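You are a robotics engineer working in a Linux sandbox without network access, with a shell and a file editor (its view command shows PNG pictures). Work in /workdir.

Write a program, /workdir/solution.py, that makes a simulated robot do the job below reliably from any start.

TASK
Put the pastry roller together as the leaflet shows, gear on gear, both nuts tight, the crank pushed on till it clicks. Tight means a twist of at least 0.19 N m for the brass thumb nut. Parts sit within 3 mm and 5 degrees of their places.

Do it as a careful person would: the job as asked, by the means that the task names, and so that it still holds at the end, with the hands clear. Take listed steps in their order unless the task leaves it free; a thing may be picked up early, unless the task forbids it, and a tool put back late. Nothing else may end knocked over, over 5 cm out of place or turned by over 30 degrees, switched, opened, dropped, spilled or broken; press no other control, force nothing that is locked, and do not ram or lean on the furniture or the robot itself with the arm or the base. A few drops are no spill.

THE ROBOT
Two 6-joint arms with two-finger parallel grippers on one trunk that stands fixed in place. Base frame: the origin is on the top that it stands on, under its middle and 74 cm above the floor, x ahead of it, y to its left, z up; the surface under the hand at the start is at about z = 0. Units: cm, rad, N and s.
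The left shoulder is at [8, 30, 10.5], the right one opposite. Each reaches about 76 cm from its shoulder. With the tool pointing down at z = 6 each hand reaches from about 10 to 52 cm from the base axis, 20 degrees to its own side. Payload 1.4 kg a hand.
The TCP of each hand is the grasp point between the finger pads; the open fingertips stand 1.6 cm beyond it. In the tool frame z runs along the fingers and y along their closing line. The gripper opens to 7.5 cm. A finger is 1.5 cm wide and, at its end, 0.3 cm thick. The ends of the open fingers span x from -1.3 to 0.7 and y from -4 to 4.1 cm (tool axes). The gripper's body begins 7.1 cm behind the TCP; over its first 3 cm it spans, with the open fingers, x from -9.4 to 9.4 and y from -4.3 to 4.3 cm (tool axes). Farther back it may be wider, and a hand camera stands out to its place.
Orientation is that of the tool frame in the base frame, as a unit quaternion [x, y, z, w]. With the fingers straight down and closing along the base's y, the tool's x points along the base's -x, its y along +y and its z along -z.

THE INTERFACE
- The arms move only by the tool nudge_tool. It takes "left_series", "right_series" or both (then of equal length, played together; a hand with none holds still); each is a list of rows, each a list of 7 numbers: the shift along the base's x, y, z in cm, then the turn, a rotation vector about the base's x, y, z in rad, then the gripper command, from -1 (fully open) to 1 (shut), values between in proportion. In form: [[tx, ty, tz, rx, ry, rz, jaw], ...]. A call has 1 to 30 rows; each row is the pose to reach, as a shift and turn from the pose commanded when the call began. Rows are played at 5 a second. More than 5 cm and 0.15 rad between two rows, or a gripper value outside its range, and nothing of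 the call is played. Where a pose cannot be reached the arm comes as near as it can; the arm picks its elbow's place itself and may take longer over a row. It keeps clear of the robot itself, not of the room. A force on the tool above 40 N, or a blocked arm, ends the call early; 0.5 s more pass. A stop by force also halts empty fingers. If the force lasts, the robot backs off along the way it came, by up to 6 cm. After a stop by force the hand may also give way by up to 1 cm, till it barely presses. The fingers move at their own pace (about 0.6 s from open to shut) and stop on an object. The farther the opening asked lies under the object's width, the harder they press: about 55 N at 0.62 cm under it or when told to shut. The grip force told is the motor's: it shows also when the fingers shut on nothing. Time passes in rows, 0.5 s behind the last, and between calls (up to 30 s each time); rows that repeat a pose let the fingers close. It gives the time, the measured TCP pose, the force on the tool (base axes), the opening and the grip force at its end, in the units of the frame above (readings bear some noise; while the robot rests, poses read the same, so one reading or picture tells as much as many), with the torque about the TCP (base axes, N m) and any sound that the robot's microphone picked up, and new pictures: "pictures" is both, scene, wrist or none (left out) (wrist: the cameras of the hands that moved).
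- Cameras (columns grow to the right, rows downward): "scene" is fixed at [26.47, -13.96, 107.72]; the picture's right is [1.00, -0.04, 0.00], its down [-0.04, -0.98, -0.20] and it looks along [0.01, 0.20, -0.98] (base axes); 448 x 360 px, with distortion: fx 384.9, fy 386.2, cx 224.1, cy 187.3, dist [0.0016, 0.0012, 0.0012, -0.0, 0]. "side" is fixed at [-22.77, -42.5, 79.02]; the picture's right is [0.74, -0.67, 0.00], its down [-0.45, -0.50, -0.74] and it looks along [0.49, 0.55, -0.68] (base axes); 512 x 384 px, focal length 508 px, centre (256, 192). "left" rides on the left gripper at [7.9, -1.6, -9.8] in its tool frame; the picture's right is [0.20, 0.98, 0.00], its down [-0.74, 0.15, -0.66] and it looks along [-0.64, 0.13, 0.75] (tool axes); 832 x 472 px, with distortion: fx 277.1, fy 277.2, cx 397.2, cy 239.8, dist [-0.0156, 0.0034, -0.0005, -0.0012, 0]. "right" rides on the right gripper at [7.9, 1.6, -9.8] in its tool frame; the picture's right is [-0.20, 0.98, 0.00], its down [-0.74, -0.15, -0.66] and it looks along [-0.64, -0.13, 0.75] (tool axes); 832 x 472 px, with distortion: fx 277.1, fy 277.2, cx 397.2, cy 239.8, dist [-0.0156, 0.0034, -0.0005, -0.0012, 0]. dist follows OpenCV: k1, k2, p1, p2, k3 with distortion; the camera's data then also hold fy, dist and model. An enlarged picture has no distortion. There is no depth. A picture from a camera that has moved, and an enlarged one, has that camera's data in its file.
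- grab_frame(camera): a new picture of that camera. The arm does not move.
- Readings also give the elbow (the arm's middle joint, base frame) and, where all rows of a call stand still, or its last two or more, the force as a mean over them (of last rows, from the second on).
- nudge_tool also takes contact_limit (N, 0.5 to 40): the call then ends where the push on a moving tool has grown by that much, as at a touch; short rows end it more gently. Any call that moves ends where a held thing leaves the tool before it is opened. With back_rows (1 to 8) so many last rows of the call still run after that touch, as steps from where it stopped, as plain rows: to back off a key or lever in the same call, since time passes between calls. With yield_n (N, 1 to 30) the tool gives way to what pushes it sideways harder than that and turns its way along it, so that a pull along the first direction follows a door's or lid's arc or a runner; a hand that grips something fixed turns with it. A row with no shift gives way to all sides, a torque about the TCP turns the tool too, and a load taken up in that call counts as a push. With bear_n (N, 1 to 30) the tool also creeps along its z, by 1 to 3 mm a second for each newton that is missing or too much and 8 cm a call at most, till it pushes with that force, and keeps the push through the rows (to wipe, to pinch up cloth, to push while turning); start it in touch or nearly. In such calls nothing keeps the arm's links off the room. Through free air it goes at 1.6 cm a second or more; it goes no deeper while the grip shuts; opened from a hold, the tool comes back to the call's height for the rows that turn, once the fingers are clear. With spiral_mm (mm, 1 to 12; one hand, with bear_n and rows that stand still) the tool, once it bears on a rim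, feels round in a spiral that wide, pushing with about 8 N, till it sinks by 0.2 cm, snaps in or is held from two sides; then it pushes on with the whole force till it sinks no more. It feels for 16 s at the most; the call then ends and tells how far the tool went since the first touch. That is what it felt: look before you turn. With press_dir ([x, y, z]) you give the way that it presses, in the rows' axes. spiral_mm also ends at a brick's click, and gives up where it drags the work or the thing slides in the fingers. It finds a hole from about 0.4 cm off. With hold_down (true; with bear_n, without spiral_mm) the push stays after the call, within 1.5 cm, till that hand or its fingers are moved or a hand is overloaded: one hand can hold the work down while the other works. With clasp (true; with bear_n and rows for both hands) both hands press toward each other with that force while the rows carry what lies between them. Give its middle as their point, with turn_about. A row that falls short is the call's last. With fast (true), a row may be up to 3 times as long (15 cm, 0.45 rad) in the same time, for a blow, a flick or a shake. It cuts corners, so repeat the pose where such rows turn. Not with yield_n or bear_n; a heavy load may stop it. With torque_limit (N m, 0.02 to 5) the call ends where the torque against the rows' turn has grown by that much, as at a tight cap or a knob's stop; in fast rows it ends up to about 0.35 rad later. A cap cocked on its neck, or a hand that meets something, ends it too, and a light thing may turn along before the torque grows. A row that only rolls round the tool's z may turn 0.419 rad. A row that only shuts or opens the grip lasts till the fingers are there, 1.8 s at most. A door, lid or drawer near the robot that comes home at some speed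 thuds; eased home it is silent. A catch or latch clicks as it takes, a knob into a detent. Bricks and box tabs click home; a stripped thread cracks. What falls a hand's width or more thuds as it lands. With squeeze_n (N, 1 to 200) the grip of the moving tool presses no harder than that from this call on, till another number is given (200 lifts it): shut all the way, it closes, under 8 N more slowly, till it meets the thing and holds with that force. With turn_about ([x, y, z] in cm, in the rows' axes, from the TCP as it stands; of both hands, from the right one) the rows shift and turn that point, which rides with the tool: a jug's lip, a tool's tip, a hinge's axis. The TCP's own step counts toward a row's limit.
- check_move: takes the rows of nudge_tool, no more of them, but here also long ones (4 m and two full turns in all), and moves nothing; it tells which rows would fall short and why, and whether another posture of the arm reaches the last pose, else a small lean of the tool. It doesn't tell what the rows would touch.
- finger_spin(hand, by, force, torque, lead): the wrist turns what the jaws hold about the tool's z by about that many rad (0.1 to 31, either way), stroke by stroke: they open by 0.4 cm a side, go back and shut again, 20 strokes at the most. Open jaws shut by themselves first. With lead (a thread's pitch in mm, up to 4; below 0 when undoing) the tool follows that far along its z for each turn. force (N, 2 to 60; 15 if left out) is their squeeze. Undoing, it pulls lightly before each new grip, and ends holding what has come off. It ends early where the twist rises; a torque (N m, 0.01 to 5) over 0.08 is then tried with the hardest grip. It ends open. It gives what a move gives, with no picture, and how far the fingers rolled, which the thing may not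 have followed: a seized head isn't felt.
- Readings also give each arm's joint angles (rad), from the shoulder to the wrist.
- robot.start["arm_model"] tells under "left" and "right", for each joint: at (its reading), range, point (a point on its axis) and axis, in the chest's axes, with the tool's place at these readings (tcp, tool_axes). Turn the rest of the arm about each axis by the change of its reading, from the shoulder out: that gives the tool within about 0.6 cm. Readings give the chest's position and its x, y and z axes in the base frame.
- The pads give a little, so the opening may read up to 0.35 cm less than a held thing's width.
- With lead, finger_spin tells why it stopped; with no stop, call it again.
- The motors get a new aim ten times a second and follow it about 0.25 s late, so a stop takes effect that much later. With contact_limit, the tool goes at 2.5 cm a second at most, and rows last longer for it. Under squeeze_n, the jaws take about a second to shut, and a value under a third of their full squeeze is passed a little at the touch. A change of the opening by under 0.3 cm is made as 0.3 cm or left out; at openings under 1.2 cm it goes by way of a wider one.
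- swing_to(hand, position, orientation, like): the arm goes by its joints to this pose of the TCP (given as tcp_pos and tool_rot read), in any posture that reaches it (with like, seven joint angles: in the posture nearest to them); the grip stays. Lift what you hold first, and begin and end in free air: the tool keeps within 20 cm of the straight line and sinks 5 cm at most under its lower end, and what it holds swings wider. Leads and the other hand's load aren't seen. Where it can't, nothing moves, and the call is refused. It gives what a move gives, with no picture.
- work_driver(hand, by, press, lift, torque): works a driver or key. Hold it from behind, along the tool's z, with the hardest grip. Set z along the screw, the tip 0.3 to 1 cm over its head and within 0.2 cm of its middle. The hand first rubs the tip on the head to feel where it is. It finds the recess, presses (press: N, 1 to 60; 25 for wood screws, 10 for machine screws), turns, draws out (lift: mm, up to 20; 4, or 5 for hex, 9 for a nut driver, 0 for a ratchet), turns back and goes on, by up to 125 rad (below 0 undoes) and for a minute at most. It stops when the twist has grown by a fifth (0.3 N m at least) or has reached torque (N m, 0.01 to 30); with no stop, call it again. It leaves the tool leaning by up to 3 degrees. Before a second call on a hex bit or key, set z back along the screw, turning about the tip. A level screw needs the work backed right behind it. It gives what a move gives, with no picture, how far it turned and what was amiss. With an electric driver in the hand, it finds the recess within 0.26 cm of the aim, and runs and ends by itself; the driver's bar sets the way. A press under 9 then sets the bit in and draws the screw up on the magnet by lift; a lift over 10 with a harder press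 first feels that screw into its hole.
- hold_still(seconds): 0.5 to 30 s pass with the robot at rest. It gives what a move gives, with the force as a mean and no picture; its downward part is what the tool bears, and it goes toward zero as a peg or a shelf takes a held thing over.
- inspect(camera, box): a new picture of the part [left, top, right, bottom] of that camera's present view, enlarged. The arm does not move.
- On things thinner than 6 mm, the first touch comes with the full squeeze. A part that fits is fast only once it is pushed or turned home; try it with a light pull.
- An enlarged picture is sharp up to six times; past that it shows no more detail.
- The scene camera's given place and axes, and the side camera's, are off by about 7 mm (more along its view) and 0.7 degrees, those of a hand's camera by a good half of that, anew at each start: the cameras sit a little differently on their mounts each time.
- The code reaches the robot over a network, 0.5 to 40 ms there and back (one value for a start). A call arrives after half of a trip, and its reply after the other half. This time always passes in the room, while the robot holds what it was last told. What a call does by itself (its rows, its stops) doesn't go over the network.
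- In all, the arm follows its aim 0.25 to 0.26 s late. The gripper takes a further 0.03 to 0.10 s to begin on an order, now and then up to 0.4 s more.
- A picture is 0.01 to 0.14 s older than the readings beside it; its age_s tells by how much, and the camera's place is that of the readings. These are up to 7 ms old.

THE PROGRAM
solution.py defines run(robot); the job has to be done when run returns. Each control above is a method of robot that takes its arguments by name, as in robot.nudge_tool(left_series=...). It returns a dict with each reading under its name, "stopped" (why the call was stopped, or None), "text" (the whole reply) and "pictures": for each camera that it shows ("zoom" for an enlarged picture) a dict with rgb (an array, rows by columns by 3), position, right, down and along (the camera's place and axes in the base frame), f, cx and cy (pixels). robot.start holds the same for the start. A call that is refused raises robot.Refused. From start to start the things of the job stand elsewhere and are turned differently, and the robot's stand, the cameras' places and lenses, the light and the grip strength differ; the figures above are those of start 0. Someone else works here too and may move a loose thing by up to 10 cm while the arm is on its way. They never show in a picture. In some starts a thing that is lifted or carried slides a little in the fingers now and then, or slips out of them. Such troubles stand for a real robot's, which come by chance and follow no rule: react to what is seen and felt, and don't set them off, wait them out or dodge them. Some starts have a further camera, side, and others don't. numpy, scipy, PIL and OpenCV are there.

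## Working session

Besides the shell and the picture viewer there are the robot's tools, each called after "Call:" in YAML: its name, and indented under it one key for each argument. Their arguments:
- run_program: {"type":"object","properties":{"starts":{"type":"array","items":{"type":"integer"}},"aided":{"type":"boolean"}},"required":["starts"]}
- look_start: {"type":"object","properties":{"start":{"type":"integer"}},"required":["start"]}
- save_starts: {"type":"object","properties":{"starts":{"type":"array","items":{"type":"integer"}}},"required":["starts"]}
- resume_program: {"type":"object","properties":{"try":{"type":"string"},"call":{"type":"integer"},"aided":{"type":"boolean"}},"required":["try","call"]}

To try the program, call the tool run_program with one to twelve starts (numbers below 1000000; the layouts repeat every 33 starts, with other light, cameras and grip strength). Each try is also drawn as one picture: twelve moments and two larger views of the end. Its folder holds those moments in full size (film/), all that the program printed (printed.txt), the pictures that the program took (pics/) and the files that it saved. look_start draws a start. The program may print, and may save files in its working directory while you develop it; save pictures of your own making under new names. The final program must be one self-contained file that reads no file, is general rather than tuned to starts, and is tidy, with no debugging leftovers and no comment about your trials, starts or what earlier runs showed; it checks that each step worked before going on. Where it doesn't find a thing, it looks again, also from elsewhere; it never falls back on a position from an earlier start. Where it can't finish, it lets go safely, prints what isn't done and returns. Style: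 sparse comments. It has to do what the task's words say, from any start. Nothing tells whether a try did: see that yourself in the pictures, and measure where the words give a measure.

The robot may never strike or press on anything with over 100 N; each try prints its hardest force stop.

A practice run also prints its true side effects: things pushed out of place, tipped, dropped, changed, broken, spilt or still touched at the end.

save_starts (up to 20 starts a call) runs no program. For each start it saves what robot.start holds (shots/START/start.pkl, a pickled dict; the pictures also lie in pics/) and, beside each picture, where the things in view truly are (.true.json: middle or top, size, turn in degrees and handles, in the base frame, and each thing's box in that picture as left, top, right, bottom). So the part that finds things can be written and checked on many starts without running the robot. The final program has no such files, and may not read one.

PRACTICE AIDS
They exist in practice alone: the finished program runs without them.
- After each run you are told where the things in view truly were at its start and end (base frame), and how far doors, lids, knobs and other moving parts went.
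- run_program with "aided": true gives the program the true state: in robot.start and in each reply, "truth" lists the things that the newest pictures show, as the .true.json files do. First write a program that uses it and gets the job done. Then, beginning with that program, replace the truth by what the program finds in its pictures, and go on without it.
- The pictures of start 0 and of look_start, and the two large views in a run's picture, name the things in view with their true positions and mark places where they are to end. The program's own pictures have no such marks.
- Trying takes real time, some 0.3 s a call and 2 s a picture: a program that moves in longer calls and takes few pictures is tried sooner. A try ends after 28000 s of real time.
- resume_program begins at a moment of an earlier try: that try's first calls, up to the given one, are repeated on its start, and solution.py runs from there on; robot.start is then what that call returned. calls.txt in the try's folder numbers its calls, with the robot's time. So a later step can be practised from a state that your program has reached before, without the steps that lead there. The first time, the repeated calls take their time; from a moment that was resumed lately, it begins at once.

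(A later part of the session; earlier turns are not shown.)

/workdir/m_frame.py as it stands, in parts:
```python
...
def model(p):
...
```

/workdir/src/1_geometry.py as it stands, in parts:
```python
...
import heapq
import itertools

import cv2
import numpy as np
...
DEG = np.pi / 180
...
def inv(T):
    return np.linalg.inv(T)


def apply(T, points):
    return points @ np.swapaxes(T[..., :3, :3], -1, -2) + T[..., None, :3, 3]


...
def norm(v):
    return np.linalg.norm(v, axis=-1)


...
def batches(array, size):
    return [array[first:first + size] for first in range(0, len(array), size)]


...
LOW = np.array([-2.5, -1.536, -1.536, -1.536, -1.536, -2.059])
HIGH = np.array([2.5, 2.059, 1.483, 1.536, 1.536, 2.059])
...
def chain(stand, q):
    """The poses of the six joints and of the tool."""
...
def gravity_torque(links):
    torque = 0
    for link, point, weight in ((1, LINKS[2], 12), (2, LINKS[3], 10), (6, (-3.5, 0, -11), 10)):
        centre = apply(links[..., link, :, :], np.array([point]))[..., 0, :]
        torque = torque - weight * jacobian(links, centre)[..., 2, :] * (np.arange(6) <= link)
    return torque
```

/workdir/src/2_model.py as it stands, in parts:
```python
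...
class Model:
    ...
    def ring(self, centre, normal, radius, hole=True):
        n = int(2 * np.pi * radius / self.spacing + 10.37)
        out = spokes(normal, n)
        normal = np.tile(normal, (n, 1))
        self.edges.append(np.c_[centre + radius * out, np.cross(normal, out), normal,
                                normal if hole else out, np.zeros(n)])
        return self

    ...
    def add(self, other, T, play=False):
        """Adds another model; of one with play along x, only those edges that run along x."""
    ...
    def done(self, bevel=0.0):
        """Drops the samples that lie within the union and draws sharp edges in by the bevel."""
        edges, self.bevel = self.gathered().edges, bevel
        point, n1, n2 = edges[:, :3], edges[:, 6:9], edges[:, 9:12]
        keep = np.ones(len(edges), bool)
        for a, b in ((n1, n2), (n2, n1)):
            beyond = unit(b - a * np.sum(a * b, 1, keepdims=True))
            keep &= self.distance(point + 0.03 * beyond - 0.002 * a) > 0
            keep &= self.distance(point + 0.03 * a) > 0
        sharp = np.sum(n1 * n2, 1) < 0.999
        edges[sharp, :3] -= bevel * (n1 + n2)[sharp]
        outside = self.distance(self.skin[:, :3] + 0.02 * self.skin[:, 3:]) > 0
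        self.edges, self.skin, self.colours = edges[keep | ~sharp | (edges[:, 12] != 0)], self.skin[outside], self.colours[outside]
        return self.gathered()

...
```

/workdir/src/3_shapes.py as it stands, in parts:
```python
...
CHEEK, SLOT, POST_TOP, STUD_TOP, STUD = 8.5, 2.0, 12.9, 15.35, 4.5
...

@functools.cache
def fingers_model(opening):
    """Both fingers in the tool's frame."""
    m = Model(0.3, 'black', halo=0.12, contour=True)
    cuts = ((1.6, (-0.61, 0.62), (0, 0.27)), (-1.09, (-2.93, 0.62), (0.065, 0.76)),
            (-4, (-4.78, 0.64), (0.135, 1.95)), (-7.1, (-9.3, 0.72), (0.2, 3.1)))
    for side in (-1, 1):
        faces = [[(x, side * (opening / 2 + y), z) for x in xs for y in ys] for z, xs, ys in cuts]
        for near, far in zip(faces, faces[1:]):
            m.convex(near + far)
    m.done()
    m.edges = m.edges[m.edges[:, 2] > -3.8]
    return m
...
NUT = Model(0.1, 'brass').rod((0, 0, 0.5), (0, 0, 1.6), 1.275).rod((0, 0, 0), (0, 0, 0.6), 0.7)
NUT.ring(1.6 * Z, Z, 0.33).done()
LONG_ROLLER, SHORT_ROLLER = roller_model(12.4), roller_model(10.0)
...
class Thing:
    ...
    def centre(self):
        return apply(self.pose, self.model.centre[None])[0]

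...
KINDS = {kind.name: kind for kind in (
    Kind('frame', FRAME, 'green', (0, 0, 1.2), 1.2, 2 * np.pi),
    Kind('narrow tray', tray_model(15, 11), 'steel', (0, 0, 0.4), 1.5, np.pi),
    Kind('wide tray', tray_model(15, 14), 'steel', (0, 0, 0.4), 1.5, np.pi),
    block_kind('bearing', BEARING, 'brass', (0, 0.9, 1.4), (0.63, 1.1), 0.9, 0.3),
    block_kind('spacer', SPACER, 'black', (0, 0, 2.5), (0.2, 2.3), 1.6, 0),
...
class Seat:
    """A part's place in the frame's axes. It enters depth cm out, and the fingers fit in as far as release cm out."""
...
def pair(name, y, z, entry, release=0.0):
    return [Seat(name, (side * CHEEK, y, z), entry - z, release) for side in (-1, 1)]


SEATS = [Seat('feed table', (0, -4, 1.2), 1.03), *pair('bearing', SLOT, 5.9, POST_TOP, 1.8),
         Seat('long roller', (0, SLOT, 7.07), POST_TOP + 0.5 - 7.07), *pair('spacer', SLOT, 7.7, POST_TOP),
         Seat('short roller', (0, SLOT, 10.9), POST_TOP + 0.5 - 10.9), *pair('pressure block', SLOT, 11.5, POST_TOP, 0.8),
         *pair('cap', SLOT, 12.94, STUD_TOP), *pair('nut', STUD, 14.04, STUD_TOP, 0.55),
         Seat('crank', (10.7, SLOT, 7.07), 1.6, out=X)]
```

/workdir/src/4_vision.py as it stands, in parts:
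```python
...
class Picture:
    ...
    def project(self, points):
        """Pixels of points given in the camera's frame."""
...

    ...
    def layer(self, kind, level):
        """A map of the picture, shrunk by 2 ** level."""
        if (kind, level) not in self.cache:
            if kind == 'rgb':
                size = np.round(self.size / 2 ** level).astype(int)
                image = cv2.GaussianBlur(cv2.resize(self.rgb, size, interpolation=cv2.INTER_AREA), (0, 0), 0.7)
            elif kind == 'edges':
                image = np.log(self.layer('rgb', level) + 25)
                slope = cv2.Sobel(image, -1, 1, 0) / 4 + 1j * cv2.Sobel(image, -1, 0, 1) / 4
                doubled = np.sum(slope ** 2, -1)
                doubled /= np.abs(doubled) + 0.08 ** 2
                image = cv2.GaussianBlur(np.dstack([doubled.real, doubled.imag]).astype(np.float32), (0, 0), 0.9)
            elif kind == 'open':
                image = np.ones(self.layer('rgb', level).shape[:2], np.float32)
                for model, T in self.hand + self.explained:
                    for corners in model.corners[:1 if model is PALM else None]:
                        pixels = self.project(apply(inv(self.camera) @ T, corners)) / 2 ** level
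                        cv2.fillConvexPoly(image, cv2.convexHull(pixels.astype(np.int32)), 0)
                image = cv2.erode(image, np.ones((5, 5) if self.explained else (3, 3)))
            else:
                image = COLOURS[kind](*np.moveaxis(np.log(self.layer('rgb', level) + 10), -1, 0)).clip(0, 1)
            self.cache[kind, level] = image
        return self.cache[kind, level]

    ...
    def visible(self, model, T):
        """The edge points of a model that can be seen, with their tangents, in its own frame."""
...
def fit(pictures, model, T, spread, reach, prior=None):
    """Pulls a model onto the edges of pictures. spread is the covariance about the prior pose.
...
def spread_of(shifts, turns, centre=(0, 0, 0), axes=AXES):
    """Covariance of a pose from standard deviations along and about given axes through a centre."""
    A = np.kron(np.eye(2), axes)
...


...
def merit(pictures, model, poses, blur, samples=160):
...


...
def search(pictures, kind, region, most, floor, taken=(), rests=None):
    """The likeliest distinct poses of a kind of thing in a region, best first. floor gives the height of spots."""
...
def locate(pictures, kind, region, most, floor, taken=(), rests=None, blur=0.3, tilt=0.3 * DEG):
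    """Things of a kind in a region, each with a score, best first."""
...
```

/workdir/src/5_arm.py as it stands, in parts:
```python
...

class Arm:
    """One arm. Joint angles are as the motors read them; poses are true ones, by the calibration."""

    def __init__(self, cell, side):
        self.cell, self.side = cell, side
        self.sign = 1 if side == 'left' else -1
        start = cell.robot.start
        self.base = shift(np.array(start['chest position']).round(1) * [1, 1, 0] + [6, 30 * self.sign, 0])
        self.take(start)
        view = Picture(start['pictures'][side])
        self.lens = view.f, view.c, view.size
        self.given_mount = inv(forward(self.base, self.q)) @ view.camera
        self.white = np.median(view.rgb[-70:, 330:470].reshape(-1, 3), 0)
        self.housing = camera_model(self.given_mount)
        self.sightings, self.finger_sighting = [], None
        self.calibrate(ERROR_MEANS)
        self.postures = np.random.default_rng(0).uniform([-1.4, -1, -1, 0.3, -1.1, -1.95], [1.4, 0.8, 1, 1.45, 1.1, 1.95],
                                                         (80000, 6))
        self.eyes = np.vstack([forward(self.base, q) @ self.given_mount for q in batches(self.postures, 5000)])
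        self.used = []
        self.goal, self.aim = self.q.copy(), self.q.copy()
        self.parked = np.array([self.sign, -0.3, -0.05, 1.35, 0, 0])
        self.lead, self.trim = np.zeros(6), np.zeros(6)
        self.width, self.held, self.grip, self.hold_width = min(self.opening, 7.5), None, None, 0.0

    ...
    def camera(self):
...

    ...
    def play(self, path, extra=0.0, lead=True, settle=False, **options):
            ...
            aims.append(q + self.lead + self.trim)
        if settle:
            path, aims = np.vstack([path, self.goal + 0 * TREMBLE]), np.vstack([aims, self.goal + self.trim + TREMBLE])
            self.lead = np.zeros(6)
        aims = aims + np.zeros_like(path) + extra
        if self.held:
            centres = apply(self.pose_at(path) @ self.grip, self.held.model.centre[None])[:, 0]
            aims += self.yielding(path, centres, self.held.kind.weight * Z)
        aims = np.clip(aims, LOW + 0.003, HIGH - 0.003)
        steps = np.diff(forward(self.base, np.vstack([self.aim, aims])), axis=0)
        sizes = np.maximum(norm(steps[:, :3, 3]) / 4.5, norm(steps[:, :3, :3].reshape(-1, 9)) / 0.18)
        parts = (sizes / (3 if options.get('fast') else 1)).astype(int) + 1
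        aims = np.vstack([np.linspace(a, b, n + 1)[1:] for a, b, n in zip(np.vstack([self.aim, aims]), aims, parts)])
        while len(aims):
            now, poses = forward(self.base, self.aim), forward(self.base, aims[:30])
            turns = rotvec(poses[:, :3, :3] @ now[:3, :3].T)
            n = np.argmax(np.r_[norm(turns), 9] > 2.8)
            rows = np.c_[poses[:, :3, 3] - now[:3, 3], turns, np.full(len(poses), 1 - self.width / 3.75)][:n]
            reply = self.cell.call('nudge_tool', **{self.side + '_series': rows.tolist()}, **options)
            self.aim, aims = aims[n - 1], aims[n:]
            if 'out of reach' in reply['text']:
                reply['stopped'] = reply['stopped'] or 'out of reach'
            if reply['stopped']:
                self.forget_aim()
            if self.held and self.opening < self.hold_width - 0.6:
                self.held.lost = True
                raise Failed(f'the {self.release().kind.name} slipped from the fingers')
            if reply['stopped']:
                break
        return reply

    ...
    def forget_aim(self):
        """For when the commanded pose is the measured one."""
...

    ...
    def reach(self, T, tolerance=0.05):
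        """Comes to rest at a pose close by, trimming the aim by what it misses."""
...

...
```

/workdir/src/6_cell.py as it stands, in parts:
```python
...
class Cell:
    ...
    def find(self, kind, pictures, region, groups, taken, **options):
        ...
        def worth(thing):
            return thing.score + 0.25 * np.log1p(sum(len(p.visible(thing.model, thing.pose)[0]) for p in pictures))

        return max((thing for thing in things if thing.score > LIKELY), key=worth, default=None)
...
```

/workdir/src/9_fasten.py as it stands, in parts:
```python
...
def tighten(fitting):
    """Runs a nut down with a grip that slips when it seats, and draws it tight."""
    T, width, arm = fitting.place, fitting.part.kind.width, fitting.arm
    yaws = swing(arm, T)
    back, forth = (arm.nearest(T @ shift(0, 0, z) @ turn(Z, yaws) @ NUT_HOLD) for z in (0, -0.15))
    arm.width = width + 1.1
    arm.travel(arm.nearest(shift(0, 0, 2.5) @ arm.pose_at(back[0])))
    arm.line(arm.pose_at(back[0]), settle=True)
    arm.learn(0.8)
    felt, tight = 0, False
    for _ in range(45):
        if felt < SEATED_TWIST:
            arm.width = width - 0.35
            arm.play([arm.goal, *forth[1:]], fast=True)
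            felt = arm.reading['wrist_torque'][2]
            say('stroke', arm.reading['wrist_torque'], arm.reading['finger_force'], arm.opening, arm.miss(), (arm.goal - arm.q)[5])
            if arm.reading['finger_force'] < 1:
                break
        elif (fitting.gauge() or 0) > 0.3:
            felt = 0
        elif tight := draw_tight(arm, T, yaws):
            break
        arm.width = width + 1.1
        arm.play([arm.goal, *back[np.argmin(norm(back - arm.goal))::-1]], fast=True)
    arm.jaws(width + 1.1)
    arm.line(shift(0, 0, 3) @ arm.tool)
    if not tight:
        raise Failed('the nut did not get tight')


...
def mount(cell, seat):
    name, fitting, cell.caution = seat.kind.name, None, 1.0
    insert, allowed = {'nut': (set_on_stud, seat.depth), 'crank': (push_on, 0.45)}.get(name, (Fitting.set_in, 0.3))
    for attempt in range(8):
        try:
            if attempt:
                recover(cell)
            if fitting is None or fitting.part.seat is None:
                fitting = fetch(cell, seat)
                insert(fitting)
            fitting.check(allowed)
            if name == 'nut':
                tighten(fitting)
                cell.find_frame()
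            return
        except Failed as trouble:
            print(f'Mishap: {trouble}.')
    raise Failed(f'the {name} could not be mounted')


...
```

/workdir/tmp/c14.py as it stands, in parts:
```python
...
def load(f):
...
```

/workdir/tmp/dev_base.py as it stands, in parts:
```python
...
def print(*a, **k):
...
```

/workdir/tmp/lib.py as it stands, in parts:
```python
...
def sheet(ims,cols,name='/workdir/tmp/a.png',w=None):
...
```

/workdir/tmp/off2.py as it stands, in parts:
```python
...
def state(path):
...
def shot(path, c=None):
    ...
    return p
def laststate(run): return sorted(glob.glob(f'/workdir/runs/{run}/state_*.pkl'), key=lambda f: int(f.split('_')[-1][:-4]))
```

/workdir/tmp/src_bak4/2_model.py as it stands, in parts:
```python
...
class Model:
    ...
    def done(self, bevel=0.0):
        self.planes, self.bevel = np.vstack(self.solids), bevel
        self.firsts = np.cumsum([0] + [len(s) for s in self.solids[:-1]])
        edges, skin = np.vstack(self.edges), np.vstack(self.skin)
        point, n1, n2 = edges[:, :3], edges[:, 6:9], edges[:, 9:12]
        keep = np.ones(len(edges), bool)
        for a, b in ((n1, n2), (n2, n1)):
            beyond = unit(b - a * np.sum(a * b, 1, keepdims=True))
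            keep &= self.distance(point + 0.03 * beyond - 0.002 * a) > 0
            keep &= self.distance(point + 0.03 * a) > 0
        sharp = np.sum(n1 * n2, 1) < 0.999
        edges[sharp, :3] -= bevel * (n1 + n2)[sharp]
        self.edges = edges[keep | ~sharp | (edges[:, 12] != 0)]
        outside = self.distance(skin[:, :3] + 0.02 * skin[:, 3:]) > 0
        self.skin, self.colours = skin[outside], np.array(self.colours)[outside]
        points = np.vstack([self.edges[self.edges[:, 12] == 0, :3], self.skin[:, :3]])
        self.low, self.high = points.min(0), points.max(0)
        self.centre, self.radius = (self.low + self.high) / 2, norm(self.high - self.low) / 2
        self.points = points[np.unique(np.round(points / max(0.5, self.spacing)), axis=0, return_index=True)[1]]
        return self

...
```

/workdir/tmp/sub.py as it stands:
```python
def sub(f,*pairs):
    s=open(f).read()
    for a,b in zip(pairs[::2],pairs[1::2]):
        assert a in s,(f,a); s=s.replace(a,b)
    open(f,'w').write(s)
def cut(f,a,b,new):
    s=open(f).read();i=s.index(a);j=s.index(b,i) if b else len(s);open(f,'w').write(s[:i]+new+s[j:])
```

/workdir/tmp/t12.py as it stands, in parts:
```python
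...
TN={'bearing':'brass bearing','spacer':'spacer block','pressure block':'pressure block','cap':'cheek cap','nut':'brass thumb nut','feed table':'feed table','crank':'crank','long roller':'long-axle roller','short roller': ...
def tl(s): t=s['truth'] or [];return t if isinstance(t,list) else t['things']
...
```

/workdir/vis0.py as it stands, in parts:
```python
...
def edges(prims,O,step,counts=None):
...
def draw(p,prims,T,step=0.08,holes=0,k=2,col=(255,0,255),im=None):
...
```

View /workdir/tmp/a.png

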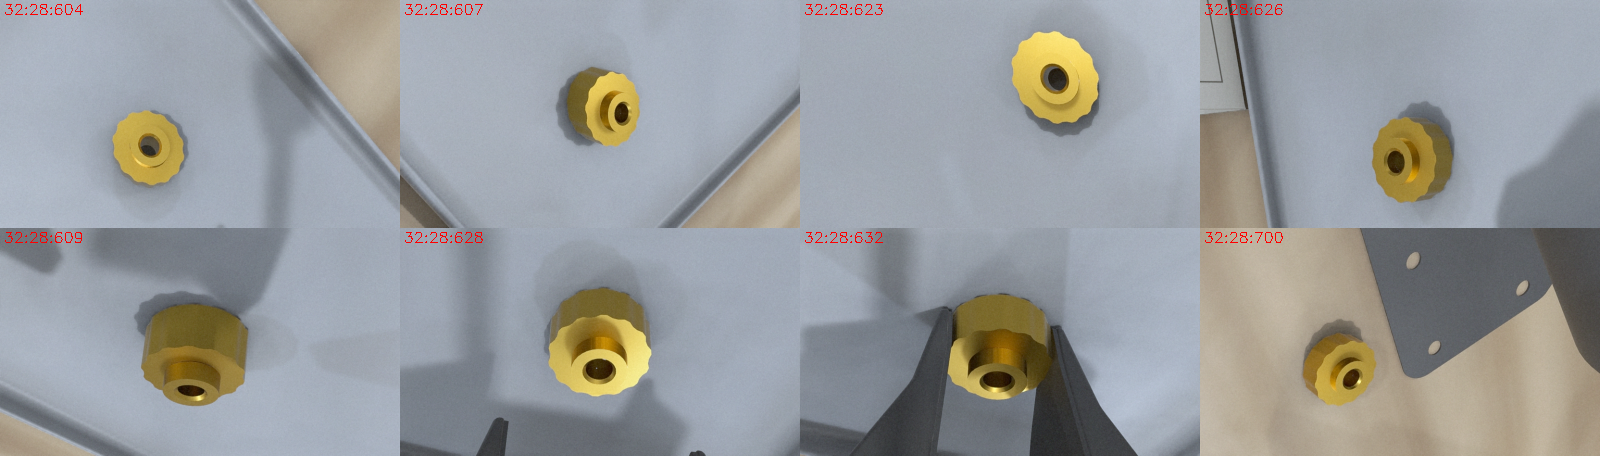

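```bash
cd /workdir && cat tmp/t12.py | head -20 && cat > tmp/n1.py <<'EOF'
exec(open('/workdir/tmp/t12.py').read().split("if __name__")[0])
import re
def say(*a): pass
out=[]
runs=sorted(glob.glob('/workdir/runs/03[0-2]_start*')+glob.glob('/workdir/runs/029_start*'))
for r in runs[int(sys.argv[1])::2]:
    run=os.path.basename(r);L=open(r+'/log.txt').read().split('\n')
    files=sorted(glob.glob(r+'/shots/*.pkl'));nums=[int(f[-8:-4]) for f in files]
    sts=laststate(run)
    if not sts: continue
    for l in L:
        m=re.match(r'\[(\d+) \S+ \S+\] found (.+?) \[\(array\(\[(.*?)\]\)',l)
        if not m or l.count('array')<4: continue
        n,name=int(m[1]),m[2];centre=np.array([float(x) for x in m[3].split(',')])
        if sys.argv[2:] and name not in sys.argv[2:]: continue
        st=[s for s in sts if int(s.split('_')[-1][:-4])<=n]
        if not st: continue
        fs=[f for f,k in zip(files,nums) if k<=n][-2:]
        P=[shot(f) for f in fs];kind=KINDS[name]
        if max(norm(p.camera[:3,3]-centre) for p in P)>1.6*(11+2*kind.model.radius**.9): continue
        T=[x for p in P for x in tl(p.s) if x['name']==TN[name]]
        if not T: continue
        t=min(T,key=lambda x:norm(np.array(x['centre'])-centre))
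        if norm(np.array(t['centre'])-centre)>2: continue
        c=state(st[-1]);c.parts=[]
        region=np.add.outer(centre[:2],np.array([-1,1])*(kind.model.radius+.7))
        H=[]
        for g,rests in enumerate([kind.rests]+[[T] for T in kind.falls]):
            for th in locate(P,kind,region,3,c.floor,[],rests,blur=.2,tilt=3*DEG):
                vis=[len(p.visible(th.model,th.pose)[0]) for p in P]
                sp=spread_of(.15,1.5*DEG,kind.model.centre)
                each=[fit([p],th.model,th.pose,sp,.15) for p in P]
                H.append(dict(g=g,pose=th.pose,score=th.score,vis=vis,found=fit(P,th.model,th.pose,sp*1e-4,.01)[2],each=[e[2] for e in each],evis=[len(p.visible(th.model,e[0])[0]) for p,e in zip(P,each)],emerit=[merit([p],th.model,e[0][None],.1,300)[0] for p,e in zip(P,each)]))
        out.append((run,n,name,t,fs,H));print(run,n,name,t.get('tilt'),flush=True)
pickle.dump(out,open('/workdir/tmp/n1_%s.pkl'%sys.argv[1],'wb'))
EOF
(OMP_NUM_THREADS=1 timeout 560 python tmp/n1.py 0 > tmp/o0.txt 2>&1 &  OMP_NUM_THREADS=1 timeout 560 python tmp/n1.py 1 > tmp/o1.txt 2>&1; wait); cat tmp/o0.txt tmp/o1.txt | tail -80 | tr '\n' ';'
```

```text
exec(open('/workdir/tmp/off2.py').read())
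import re
FOUND=[]
def say(*a):
    if a[0]=="see_frame": FOUND.append(max(a[1]))
TN={'bearing':'brass bearing','spacer':'spacer block','pressure block':'pressure block','cap':'cheek cap','nut':'brass thumb nut','feed table':'feed table','crank':'crank','long roller':'long-axle roller','short roller':'short-axle roller'}
def tl(s): t=s['truth'] or [];return t if isinstance(t,list) else t['things']
def setup(run,n):
    """cell as it was before picture n"""
    c=state([f for f in laststate(run) if int(f.split('_')[-1][:-4])<=n][-1]);p=shot(f'/workdir/runs/{run}/shots/%04d.pkl'%n,c);s=p.s
    for a in c.arms: a.held=None
    arm=p.arm;arm.q=arm.goal=s['q'];arm.opening=s['opening'];F=c.frame.pose=s['things'][0][1]
    c.parts=[Thing(KINDS[k],T) for k,T in s['things'][1:]]
    for t in c.parts:
        if any(norm((inv(F)@t.pose)[:3,3]-x.pose[:3,3])<.01 for x in SEATS): t.seat=inv(F)@t.pose
    if s['held']:
        arm.held=Thing(KINDS[s['held'][0]],s['tool']@s['held'][1]);arm.grip=s['held'][1].copy();c.parts.append(arm.held)
    c.join(c.parts[0],c.parts[0].seat)
    return c,arm,p
def sees(run):
031_start47 315 spacer 0;032_start13 264 spacer 0;032_start13 311 spacer 0;032_start13 476 cap 0;032_start13 498 cap 0;032_start13 540 cap 0;032_start28 241 bearing 0;032_start28 329 spacer 0;032_start28 416 pressure block 0;032_start28 494 cap 0;032_start28 607 nut 180;032_start28 626 nut 180;032_start28 700 nut 180;032_start28 715 nut 180;032_start28 731 nut 180;032_start28 754 nut 180;032_start28 770 nut 180;032_start32 176 bearing 0;032_start32 383 pressure block 0;032_start32 447 pressure block 0;032_start32 544 nut 37;032_start32 565 nut 0;032_start5 307 cap 0;032_start5 391 nut 0;032_start7 136 feed table 0;032_start7 183 bearing 0;032_start7 224 bearing 0;032_start7 254 bearing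 0;032_start7 326 spacer 0;032_start7 413 pressure block 0;032_start7 438 pressure block 0;032_start7 507 cap 0;032_start7 589 nut 37;032_start7 615 nut 0;030_start12 163 bearing 0;030_start12 190 bearing 0;030_start47 187 feed table 2;031_start16 355 cap 0;031_start16 372 cap 0;031_start19 338 pressure block 23;031_start19 358 pressure block 23;031_start19 378 pressure block 23;031_start23 138 bearing 0;032_start21 296 bearing 0;032_start21 406 spacer 0;032_start21 416 spacer 0;032_start21 467 spacer 0;032_start21 664 cap 0;032_start21 713 nut 37;032_start21 738 nut 0;032_start26 193 spacer 0;032_start26 241 spacer 0;032_start26 371 pressure block 0;032_start26 415 pressure block 0;032_start31 136 feed table 89;032_start31 159 feed table 0;032_start31 206 bearing 0;032_start31 317 spacer 0;032_start31 436 pressure block 0;032_start31 527 nut 180;032_start31 701 nut 90;032_start31 724 nut 90;032_start31 749 nut 0;032_start4 205 feed table 0;032_start4 364 spacer 0;032_start4 460 pressure block 0;032_start4 564 cap 0;032_start4 680 nut 180;032_start6 172 bearing 0;032_start6 193 bearing 0;032_start6 319 pressure block 0;032_start9 168 feed table 0;032_start9 192 feed table 0;032_start9 335 spacer 0;032_start9 435 pressure block 0;032_start9 485 pressure block 0;032_start9 548 cap 0;032_start9 677 nut 180;032_start9 700 nut 90;032_start9 722 nut 0;
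```

```bash
cd /workdir && cat > tmp/n2.py <<'EOF'
import pickle,numpy as np
D=pickle.load(open('/workdir/tmp/n1_0.pkl','rb'))+pickle.load(open('/workdir/tmp/n1_1.pkl','rb'))
rules={'now':lambda h:h['score']+.25*np.log1p(sum(h['vis'])),
 'log.5':lambda h:h['score']+.5*np.log1p(sum(h['vis'])),
 'each':lambda h:np.mean(h['each'])+np.mean(h['emerit'])+.25*np.log1p(sum(h['evis'])),
 'each.5':lambda h:np.mean(h['each'])+np.mean(h['emerit'])+.5*np.log1p(sum(h['evis'])),
 'match':lambda h:np.log1p(np.dot(h['each'],h['evis'])),
 'match2':lambda h:np.log1p(np.dot(np.square(h['each']),h['evis'])),
 'comb':lambda h:h['score']+np.log1p(np.dot(h['each'],h['evis']))}
print(list(rules))
M={k:[] for k in rules}
for run,n,name,t,fs,H in sorted(D,key=lambda d:d[2]):
    tilt=lambda h:np.degrees(np.arccos(np.clip(h['pose'][2,2],-1,1)))
    ok=lambda h:abs(tilt(h)-t['tilt'])<25 or (name in('cap','pressure block') and abs(180-tilt(h)-t['tilt'])<25)
    if not any(map(ok,H)): print(run,n,name,t['tilt'],'NO GOOD HYP');continue
    if all(map(ok,H)): continue
    m=[max(f(h) for h in H if ok(h))-max(f(h) for h in H if not ok(h)) for f in rules.values()]
    for k,x in zip(rules,m): M[k].append(x)
    if name=='nut' or min(m)<.1: print(run[1:],n,name,t['tilt'],np.round(m,2))
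print({k:(int(np.sum(np.array(v)<0)),round(float(np.min(v)),2)) for k,v in M.items()})
EOF
python tmp/n2.py
```

```text
['now', 'log.5', 'each', 'each.5', 'match', 'match2', 'comb']
30_start6 157 bearing 0 [0.22 0.26 0.07 0.1  0.15 0.26 0.33]
32_start7 224 bearing 0 [0.08 0.13 0.06 0.09 0.15 0.14 0.19]
32_start7 254 bearing 0 [0.07 0.1  0.08 0.13 0.22 0.23 0.27]
30_start12 163 bearing 0 [0.03 0.11 0.06 0.12 0.31 0.41 0.26]
32_start31 206 bearing 0 [0.01 0.02 0.22 0.24 0.19 0.28 0.19]
30_start33 632 nut 180 [-0.07 -0.02 -0.16 -0.11  0.   -0.17 -0.11]
30_start42 591 nut 90 [0.44 0.47 0.61 0.65 1.03 1.99 1.51]
31_start12 502 nut 0 [0.22 0.17 0.36 0.32 0.18 0.54 0.44]
32_start28 607 nut 180 [ 0.02  0.06 -0.01  0.03  0.23  0.29  0.21]
32_start28 626 nut 180 [-0.04  0.   -0.03  0.    0.21  0.28  0.14]
32_start28 700 nut 180 [-0.05 -0.01 -0.02  0.03  0.22  0.25  0.12]
32_start28 715 nut 180 [0.07 0.11 0.01 0.06 0.3  0.4  0.33]
32_start28 731 nut 180 [ 0.02  0.06 -0.    0.04  0.25  0.32  0.27]
32_start28 754 nut 180 [ 0.06  0.11 -0.02  0.03  0.26  0.35  0.28]
32_start28 770 nut 180 [0.05 0.09 0.04 0.08 0.3  0.42 0.31]
32_start32 544 nut 37 [0.2  0.16 0.6  0.56 0.84 1.77 1.09]
32_start32 565 nut 0 [0.14 0.09 0.64 0.6  0.71 1.43 0.94]
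32_start5 391 nut 0 [0.14 0.1  0.37 0.33 0.2  0.58 0.39]
32_start7 589 nut 37 [0.19 0.18 0.43 0.39 0.61 1.44 0.82]
32_start7 615 nut 0 [0.1  0.06 0.72 0.68 0.66 1.15 0.71]
32_start21 713 nut 37 [0.33 0.3  0.72 0.72 1.   2.   1.37]
32_start21 738 nut 0 [0.2  0.16 0.33 0.29 0.17 0.51 0.41]
32_start31 527 nut 180 [-0.27 -0.22 -0.5  -0.45 -0.22 -0.63 -0.56]
32_start31 701 nut 90 [0.3  0.29 0.65 0.64 1.07 2.18 1.42]
32_start31 724 nut 90 [0.16 0.18 0.76 0.76 1.22 2.38 1.4 ]
32_start31 749 nut 0 [0.18 0.14 0.42 0.37 0.17 0.51 0.39]
32_start4 680 nut 180 [0.01 0.06 0.06 0.1  0.29 0.38 0.23]
32_start9 677 nut 180 [0.02 0.06 0.02 0.07 0.22 0.28 0.2 ]
32_start9 700 nut 90 [0.46 0.46 0.64 0.64 1.06 2.1  1.54]
32_start9 722 nut 0 [0.32 0.27 0.45 0.4  0.17 0.54 0.54]
31_start19 358 pressure block 23 [ 0.08  0.09  0.05  0.05 -0.02 -0.3   0.01]
31_start19 378 pressure block 23 [0.03 0.03 0.26 0.28 0.17 0.22 0.15]
32_start13 311 spacer 0 [0.05 0.07 0.18 0.21 0.22 0.35 0.24]
32_start7 326 spacer 0 [0.09 0.12 0.09 0.12 0.18 0.23 0.24]
32_start26 241 spacer 0 [0.07 0.11 0.11 0.15 0.22 0.29 0.26]
32_start31 317 spacer 0 [ 0.06  0.1  -0.01  0.04  0.02 -0.    0.05]
32_start4 364 spacer 0 [0.09 0.13 0.14 0.19 0.27 0.38 0.32]
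{'now': (4, -0.27), 'log.5': (3, -0.22), 'each': (8, -0.5), 'each.5': (2, -0.45), 'match': (2, -0.22), 'match2': (4, -0.63), 'comb': (2, -0.56)}
```

```bash
cd /workdir && cat > tmp/n3.py <<'EOF'
exec(open('/workdir/tmp/off2.py').read())
D=pickle.load(open('/workdir/tmp/n1_0.pkl','rb'))+pickle.load(open('/workdir/tmp/n1_1.pkl','rb'))
ims=[]
for run,n,name,t,fs,H in D:
    if str(n) not in sys.argv[1:]: continue
    print(run,n,t['centre'],t['tilt'])
    for h in sorted(H,key=lambda h:-h['score'])[:7]: print('  ',h['g'],apply(h['pose'],KINDS[name].model.centre[None])[0].round(2),h['pose'][2,:3].round(2),round(h['score'],2),h['evis'],np.round(h['each'],2))
    P=[shot(f) for f in fs]
    for up in (1,-1):
        h=max((h for h in H if h['pose'][2,2]*up>.8),key=lambda h:h['score'])
        for p in P:
            k=400/p.size[0]*2.2;im=draw(p,[(KINDS[name].model,h['pose'])],k);u=(p.project(apply(inv(p.camera),np.array([t['centre']])))[0]*k).astype(int).clip(170)
            ims.append(im[u[1]-170:u[1]+170,u[0]-170:u[0]+170])
sheet(ims,4)
EOF
OMP_NUM_THREADS=1 python tmp/n3.py 632 527 317
```

```text
030_start33 632 [18.1, 9.6, 0.8] 180
   0 [18.27 10.01  0.51] [0.07 0.05 1.  ] 1.47 [179, 180] [0.43 0.43]
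   0 [18.25  9.99  0.63] [0.13 0.07 0.99] 1.47 [178, 166] [0.37 0.33]
   0 [18.23  9.99  0.62] [0.09 0.07 0.99] 1.46 [179, 169] [0.42 0.38]
   1 [18.38 10.12  0.61] [0.01 0.44 0.9 ] 1.41 [174, 175] [0.29 0.3 ]
   1 [18.39 10.17  0.48] [0.11 0.4  0.91] 1.4 [176, 171] [0.31 0.36]
   3 [18.25 10.01  0.87] [ 0.06 -0.02 -1.  ] 1.36 [215, 213] [0.36 0.36]
   3 [18.25 10.01  0.89] [ 0.06 -0.04 -1.  ] 1.36 [215, 213] [0.36 0.36]
032_start31 317 [21.4, 38.3, 2.3] 0
   0 [21.49 38.29  2.04] [-0.    0.02  1.  ] 1.12 [446, 369] [0.36 0.76]
   0 [21.49 38.29  2.06] [-0.    0.01  1.  ] 1.11 [446, 369] [0.36 0.76]
   0 [21.49 38.29  2.05] [-0.    0.02  1.  ] 1.11 [446, 369] [0.36 0.76]
   2 [21.46 38.28  2.03] [ 0.   -0.05 -1.  ] 1.09 [381, 309] [0.57 0.69]
   2 [21.49 38.27  2.  ] [ 0.   -0.03 -1.  ] 1.07 [381, 309] [0.57 0.69]
   1 [21.33 38.39  2.13] [ 0.05  1.   -0.06] 0.99 [358, 304] [0.36 0.3 ]
   1 [21.33 38.39  2.12] [-0.05  1.    0.06] 0.96 [327, 304] [0.3  0.32]
032_start31 527 [39.1, 29.4, 1.2] 180
   0 [36.33 30.39  1.06] [0.03 0.01 1.  ] 1.71 [154, 184] [0.92 0.77]
   0 [36.33 30.39  1.06] [ 0.03 -0.    1.  ] 1.69 [154, 184] [0.93 0.77]
   1 [36.34 30.53  1.1 ] [0.02 0.2  0.98] 1.62 [145, 184] [0.7  0.72]
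   1 [36.41 30.51  1.01] [0.01 0.18 0.98] 1.6 [145, 184] [0.67 0.73]
   0 [39.16 29.43  0.61] [-0.    0.05  1.  ] 1.43 [180, 180] [0.36 0.33]
   1 [36.15 30.6   1.26] [0.05 0.35 0.94] 1.39 [168, 156] [0.72 0.53]
   3 [39.15 29.41  1.08] [ 0.01 -0.04 -1.  ] 1.38 [214, 213] [0.37 0.38]
```

View /workdir/tmp/a.png

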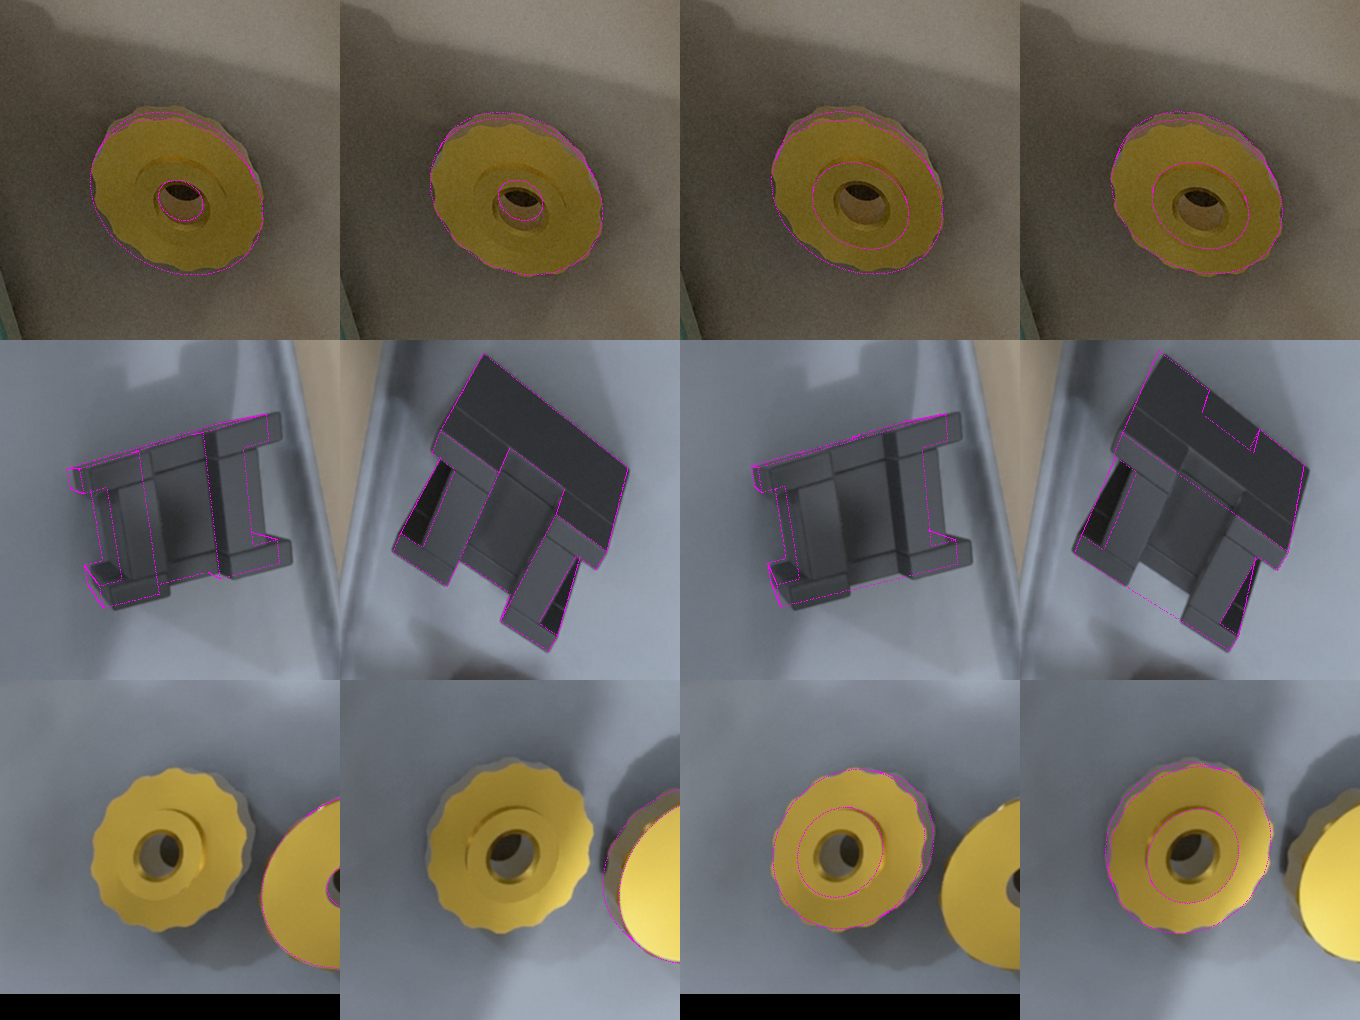

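```bash
cd /workdir/tmp && cat > ed.py <<'EOF'
from sub import *
sub('../src/3_shapes.py', "NUT.ring(1.6 * Z, Z, 0.33).done()", "NUT.ring(1.6 * Z, Z, 0.33).ring(0 * Z, -Z, 0.42).done()")
EOF
python ed.py; cd ..; cp tmp/n1_0.pkl tmp/n1a_0.pkl; cp tmp/n1_1.pkl tmp/n1a_1.pkl
sed -i 's/                vis=\[len/                if norm(th.centre[:2]-t["centre"][:2])>1.2: continue\n                vis=[len/' tmp/n1.py
(OMP_NUM_THREADS=1 timeout 560 python tmp/n1.py 0 nut > tmp/o0.txt 2>&1 &  OMP_NUM_THREADS=1 timeout 560 python tmp/n1.py 1 nut > tmp/o1.txt 2>&1; wait); python tmp/n2.py
```

```text
['now', 'log.5', 'each', 'each.5', 'match', 'match2', 'comb']
30_start33 632 nut 180 [-0.02  0.07 -0.12 -0.04  0.14 -0.05  0.04]
30_start42 591 nut 90 [0.6  0.58 0.85 0.83 1.33 2.66 1.96]
31_start12 502 nut 0 [0.27 0.19 0.47 0.39 0.17 0.67 0.53]
32_start28 607 nut 180 [0.12 0.2  0.11 0.19 0.5  0.67 0.54]
32_start28 626 nut 180 [-0.01  0.08  0.05  0.12  0.39  0.48  0.29]
32_start28 700 nut 180 [0.02 0.1  0.07 0.15 0.45 0.57 0.4 ]
32_start28 715 nut 180 [0.13 0.21 0.11 0.19 0.52 0.69 0.57]
32_start28 731 nut 180 [0.06 0.14 0.06 0.14 0.47 0.6  0.46]
32_start28 754 nut 180 [0.13 0.21 0.11 0.2  0.55 0.77 0.6 ]
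32_start28 770 nut 180 [0.07 0.15 0.13 0.21 0.53 0.73 0.54]
32_start32 544 nut 37 [0.2  0.13 0.66 0.66 0.74 1.61 1.15]
32_start32 565 nut 0 [ 0.1  -0.    0.79  0.71  0.7   1.41  0.84]
32_start5 391 nut 0 [0.13 0.05 0.47 0.39 0.24 0.81 0.47]
32_start7 589 nut 37 [0.2  0.18 0.56 0.48 0.81 1.91 1.06]
32_start7 615 nut 0 [0.14 0.06 0.74 0.7  0.64 1.28 0.78]
32_start21 713 nut 37 [0.3  0.29 0.69 0.7  1.06 2.04 1.41]
32_start21 738 nut 0 [0.22 0.14 0.42 0.34 0.16 0.63 0.46]
32_start31 527 nut 180 [0.07 0.15 0.07 0.15 0.53 0.71 0.51]
32_start31 701 nut 90 [0.4  0.39 0.74 0.75 1.33 2.55 1.77]
32_start31 724 nut 90 [0.25 0.29 0.78 0.78 1.35 2.5  1.58]
32_start31 749 nut 0 [0.22 0.13 0.54 0.45 0.27 0.86 0.57]
32_start4 680 nut 180 [0.08 0.17 0.16 0.24 0.53 0.73 0.51]
32_start9 677 nut 180 [0.07 0.15 0.12 0.2  0.47 0.63 0.46]
32_start9 700 nut 90 [0.46 0.44 0.65 0.63 1.25 2.46 1.76]
32_start9 722 nut 0 [0.36 0.28 0.49 0.4  0.15 0.66 0.6 ]
{'now': (2, -0.02), 'log.5': (1, -0.0), 'each': (1, -0.12), 'each.5': (1, -0.04), 'match': (0, 0.14), 'match2': (1, -0.05), 'comb': (0, 0.04)}
```

```bash
cd /workdir/tmp && cat > ed.py <<'EOF'
from sub import *
sub('../src/1_geometry.py', "import itertools\n", "import itertools\nimport re\n")
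sub('../src/2_model.py',
"""        self.edges, self.skin, self.colours = edges[keep | ~sharp | (edges[:, 12] != 0)], self.skin[outside], self.colours[outside]
""", """        self.edges = edges[keep | ~sharp | (edges[:, 12] != 0)]
        self.skin, self.colours = self.skin[outside], self.colours[outside]
""")
sub('../src/3_shapes.py',
"""SEATS = [Seat('feed table', (0, -4, 1.2), 1.03), *pair('bearing', SLOT, 5.9, POST_TOP, 1.8),
         Seat('long roller', (0, SLOT, 7.07), POST_TOP + 0.5 - 7.07), *pair('spacer', SLOT, 7.7, POST_TOP),
         Seat('short roller', (0, SLOT, 10.9), POST_TOP + 0.5 - 10.9), *pair('pressure block', SLOT, 11.5, POST_TOP, 0.8),
         *pair('cap', SLOT, 12.94, STUD_TOP), *pair('nut', STUD, 14.04, STUD_TOP, 0.55),
""", """SEATS = [Seat('feed table', (0, -4, 1.2), 1.03),
         *pair('bearing', SLOT, 5.9, POST_TOP, 1.8),
         Seat('long roller', (0, SLOT, 7.07), POST_TOP + 0.5 - 7.07),
         *pair('spacer', SLOT, 7.7, POST_TOP),
         Seat('short roller', (0, SLOT, 10.9), POST_TOP + 0.5 - 10.9),
         *pair('pressure block', SLOT, 11.5, POST_TOP, 0.8),
         *pair('cap', SLOT, 12.94, STUD_TOP),
         *pair('nut', STUD, 14.04, STUD_TOP, 0.55),
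""")
sub('../src/4_vision.py',
"""                        pixels = self.project(apply(inv(self.camera) @ T, corners)) / 2 ** level
                        cv2.fillConvexPoly(image, cv2.convexHull(pixels.astype(np.int32)), 0)
""", """                        local = apply(inv(self.camera) @ T, corners)
                        if local[:, 2].min() > 1:
                            pixels = (self.project(local) / 2 ** level).astype(np.int32)
                            cv2.fillConvexPoly(image, cv2.convexHull(pixels), 0)
""")
sub('../src/5_arm.py',
"""        self.postures = np.random.default_rng(0).uniform([-1.4, -1, -1, 0.3, -1.1, -1.95], [1.4, 0.8, 1, 1.45, 1.1, 1.95],
                                                         (80000, 6))
""", """        self.postures = viewing_postures()
""",
"""

class Arm:""", """

@functools.cache
def viewing_postures():
    \"\"\"Random postures in which the arm's weight holds shoulder and wrist to one side of their backlash.\"\"\"
    bounds = [-1.4, -1, -1, 0.3, -1.1, -1.95], [1.4, 0.8, 1, 1.45, 1.1, 1.95]
    postures = np.random.default_rng(0).uniform(*bounds, (90000, 6))
    torques = np.vstack([gravity_torque(chain(np.eye(4), q)) for q in batches(postures, 5000)])
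    return postures[(torques[:, 1] > 80) & (torques[:, 3] > 0)]


class Arm:""",
"aims = np.clip(aims, LOW + 0.003, HIGH - 0.003)", "aims = np.clip(aims, LOW + 0.02, HIGH - 0.02)",
"""            self.aim, aims = aims[n - 1], aims[n:]
            if 'out of reach' in reply['text']:
                reply['stopped'] = reply['stopped'] or 'out of reach'
            if reply['stopped']:
                self.forget_aim()
""", """            short = re.search(r'out of reach.*?row (\\d+)', reply['text'])
            self.aim, aims = aims[int(short[1] if short else n) - 1], aims[n:]
            if reply['stopped']:
                self.forget_aim()
            elif short:
                reply['stopped'], self.goal = 'out of reach', self.q.copy()
""")
sub('../src/6_cell.py',
"""            return thing.score + 0.25 * np.log1p(sum(len(p.visible(thing.model, thing.pose)[0]) for p in pictures))
""", """            matches = 0
            for picture in pictures:
                T, _, found = fit([picture], kind.model, thing.pose, spread_of(0.15, 1.5 * DEG, kind.model.centre), 0.15)
                matches += found * len(picture.visible(kind.model, T)[0])
            return thing.score + 2 * np.log1p(matches)
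""")
sub('../src/8_parts.py', "< 0.55\n", "< 0.35\n")
sub('../src/9_fasten.py', "for attempt in range(8):", "for attempt in range(10):",
"""    felt, tight = 0, False
""", """    felt, empty, tight = 0, 0, False
""",
"""            if arm.reading['finger_force'] < 1:
                break
""", """            empty = empty + 1 if arm.reading['finger_force'] < 1 else 0
            if empty > 1:
                break
""")
EOF
python ed.py; cd ..; grep -h -B1 -A1 "out of reach" runs/032_start5/log.txt | cut -c1-260; grep -h "  ! " runs/03*/log.txt | cut -c1-200 | sed 's/^\[[^]]*\]//' | sort | uniq -c | sort -rn | head; tmp/show.sh 032_start24 0 200 200 | grep -E "found|tray|PRINT" | head -60
```

```text
[608 1538s 2125] push 12 [-0.33  0.08  0.33] [9.5, -9.9, -1.4] 2.08
[609 1538s 2128]   note 2 0.7 ['right hand out of reach, approached as far as the arm can: row 1 (row 1: joint 4 at its end (1 is at the shoulder); short by 0.4 cm and 0.017 rad)', 'heard: snap'] {'heard': 'snap'}
[609 1538s 2128] push 16 [-0.54  0.16  0.39] [10.6, -13.0, -1.3] 2.08
[612 1541s 2139]   note 6 0.8 ['right hand out of reach, approached as far as the arm can: row 1 (row 1: joint 4 at its end (1 is at the shoulder); short by 0.4 cm and 0.017 rad)'] {}
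[613 1541s 2140] gauge crank 0.18 [-0.05 -0.06  0.    0.84 -2.58 -0.92] [-0.17  0.1   0.19]
      3    ! nudge_tool stopped in row 9 (left hand): the held thing left the tool; the commanded pose is now the measured one []
      3    ! nudge_tool stopped in row 6 (right hand): the held thing left the tool; the commanded pose is now the measured one []
      2    ! nudge_tool stopped in row 6 (left hand): the held thing left the tool; the commanded pose is now the measured one []
      2    ! nudge_tool stopped in row 5 (left hand): the held thing left the tool; the commanded pose is now the measured one []
      2    ! nudge_tool stopped in row 2 (left hand): the arm was blocked (hand on something outside); the commanded pose is now the measured one []
      1    ! nudge_tool stopped in row 7 (right hand): the held thing left the tool; the commanded pose is now the measured one []
      1    ! nudge_tool stopped in row 1 (left hand): the force on the tool passed its limit at 47 N (the readings are from after the stop); the commanded pose is now the measured one []
57 tray [([33.98, 36.66, 0.22]), (1.14)), ([26.8 , 58.6 , 0.47]), (1.13))]
57 found cap [([41.59, 42.81, -0.24]), [ 0., -0., 1.]), 1.03)]
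57 found cap [([40.53, 36.42, 0.95]), [-0., 0., 1.]), 0.98)]
57 found pressure block [([22.87, 30.03, 0.76]), [-0., -0., 1.]), 0.95)]
57 found pressure block [([29.91, 29.78, 0.42]), [-0., -0., 1.]), 0.81)]
57 found spacer [([23.08, 36.47, 2.07]), [-0., 0., 1.]), 0.95)]
57 found spacer [([30.35, 36.54, 1.65]), [ 0., -0., 1.]), 0.81)]
57 found bearing [([30.12, 42.53, 1.09]), [-0., -0., 1.]), 0.95)]
57 found nut [([37.55, 30.01, 0.09]), [0., 0., 1.]), 1.21)]
57 found nut [([43.99, 29.66, 0.42]), [0., 0., 1.]), 1.12)]
61 found pressure block [([30.43, 30.44, 1.35]), [-0., -0., 1.]), 0.86)]
61 found spacer [([30.55, 36.8 , 2.19]), [-0., 0., 1.]), 0.94)]
61 found bearing [([30.46, 43.18, 1.69]), [ 0., -0., 1.]), 0.77)]
66 found pressure block [([30.83, 30.64, 1.11]), [0., 0., 1.]), 0.85)]
66 found bearing [([30.47, 43.05, 1.67]), [-0., 0., 1.]), 0.73)]
71 found bearing [([23.6 , 43.03, 1.86]), [-0., 0., 1.]), 0.77)]
71 PRINT Stopped: not found: bearing, bearing. Not done: feed table, bearing, bearing, long roller, spacer, spacer, short roller, pressure block, pressure block, cap, cap, nut, nut, crank.
```

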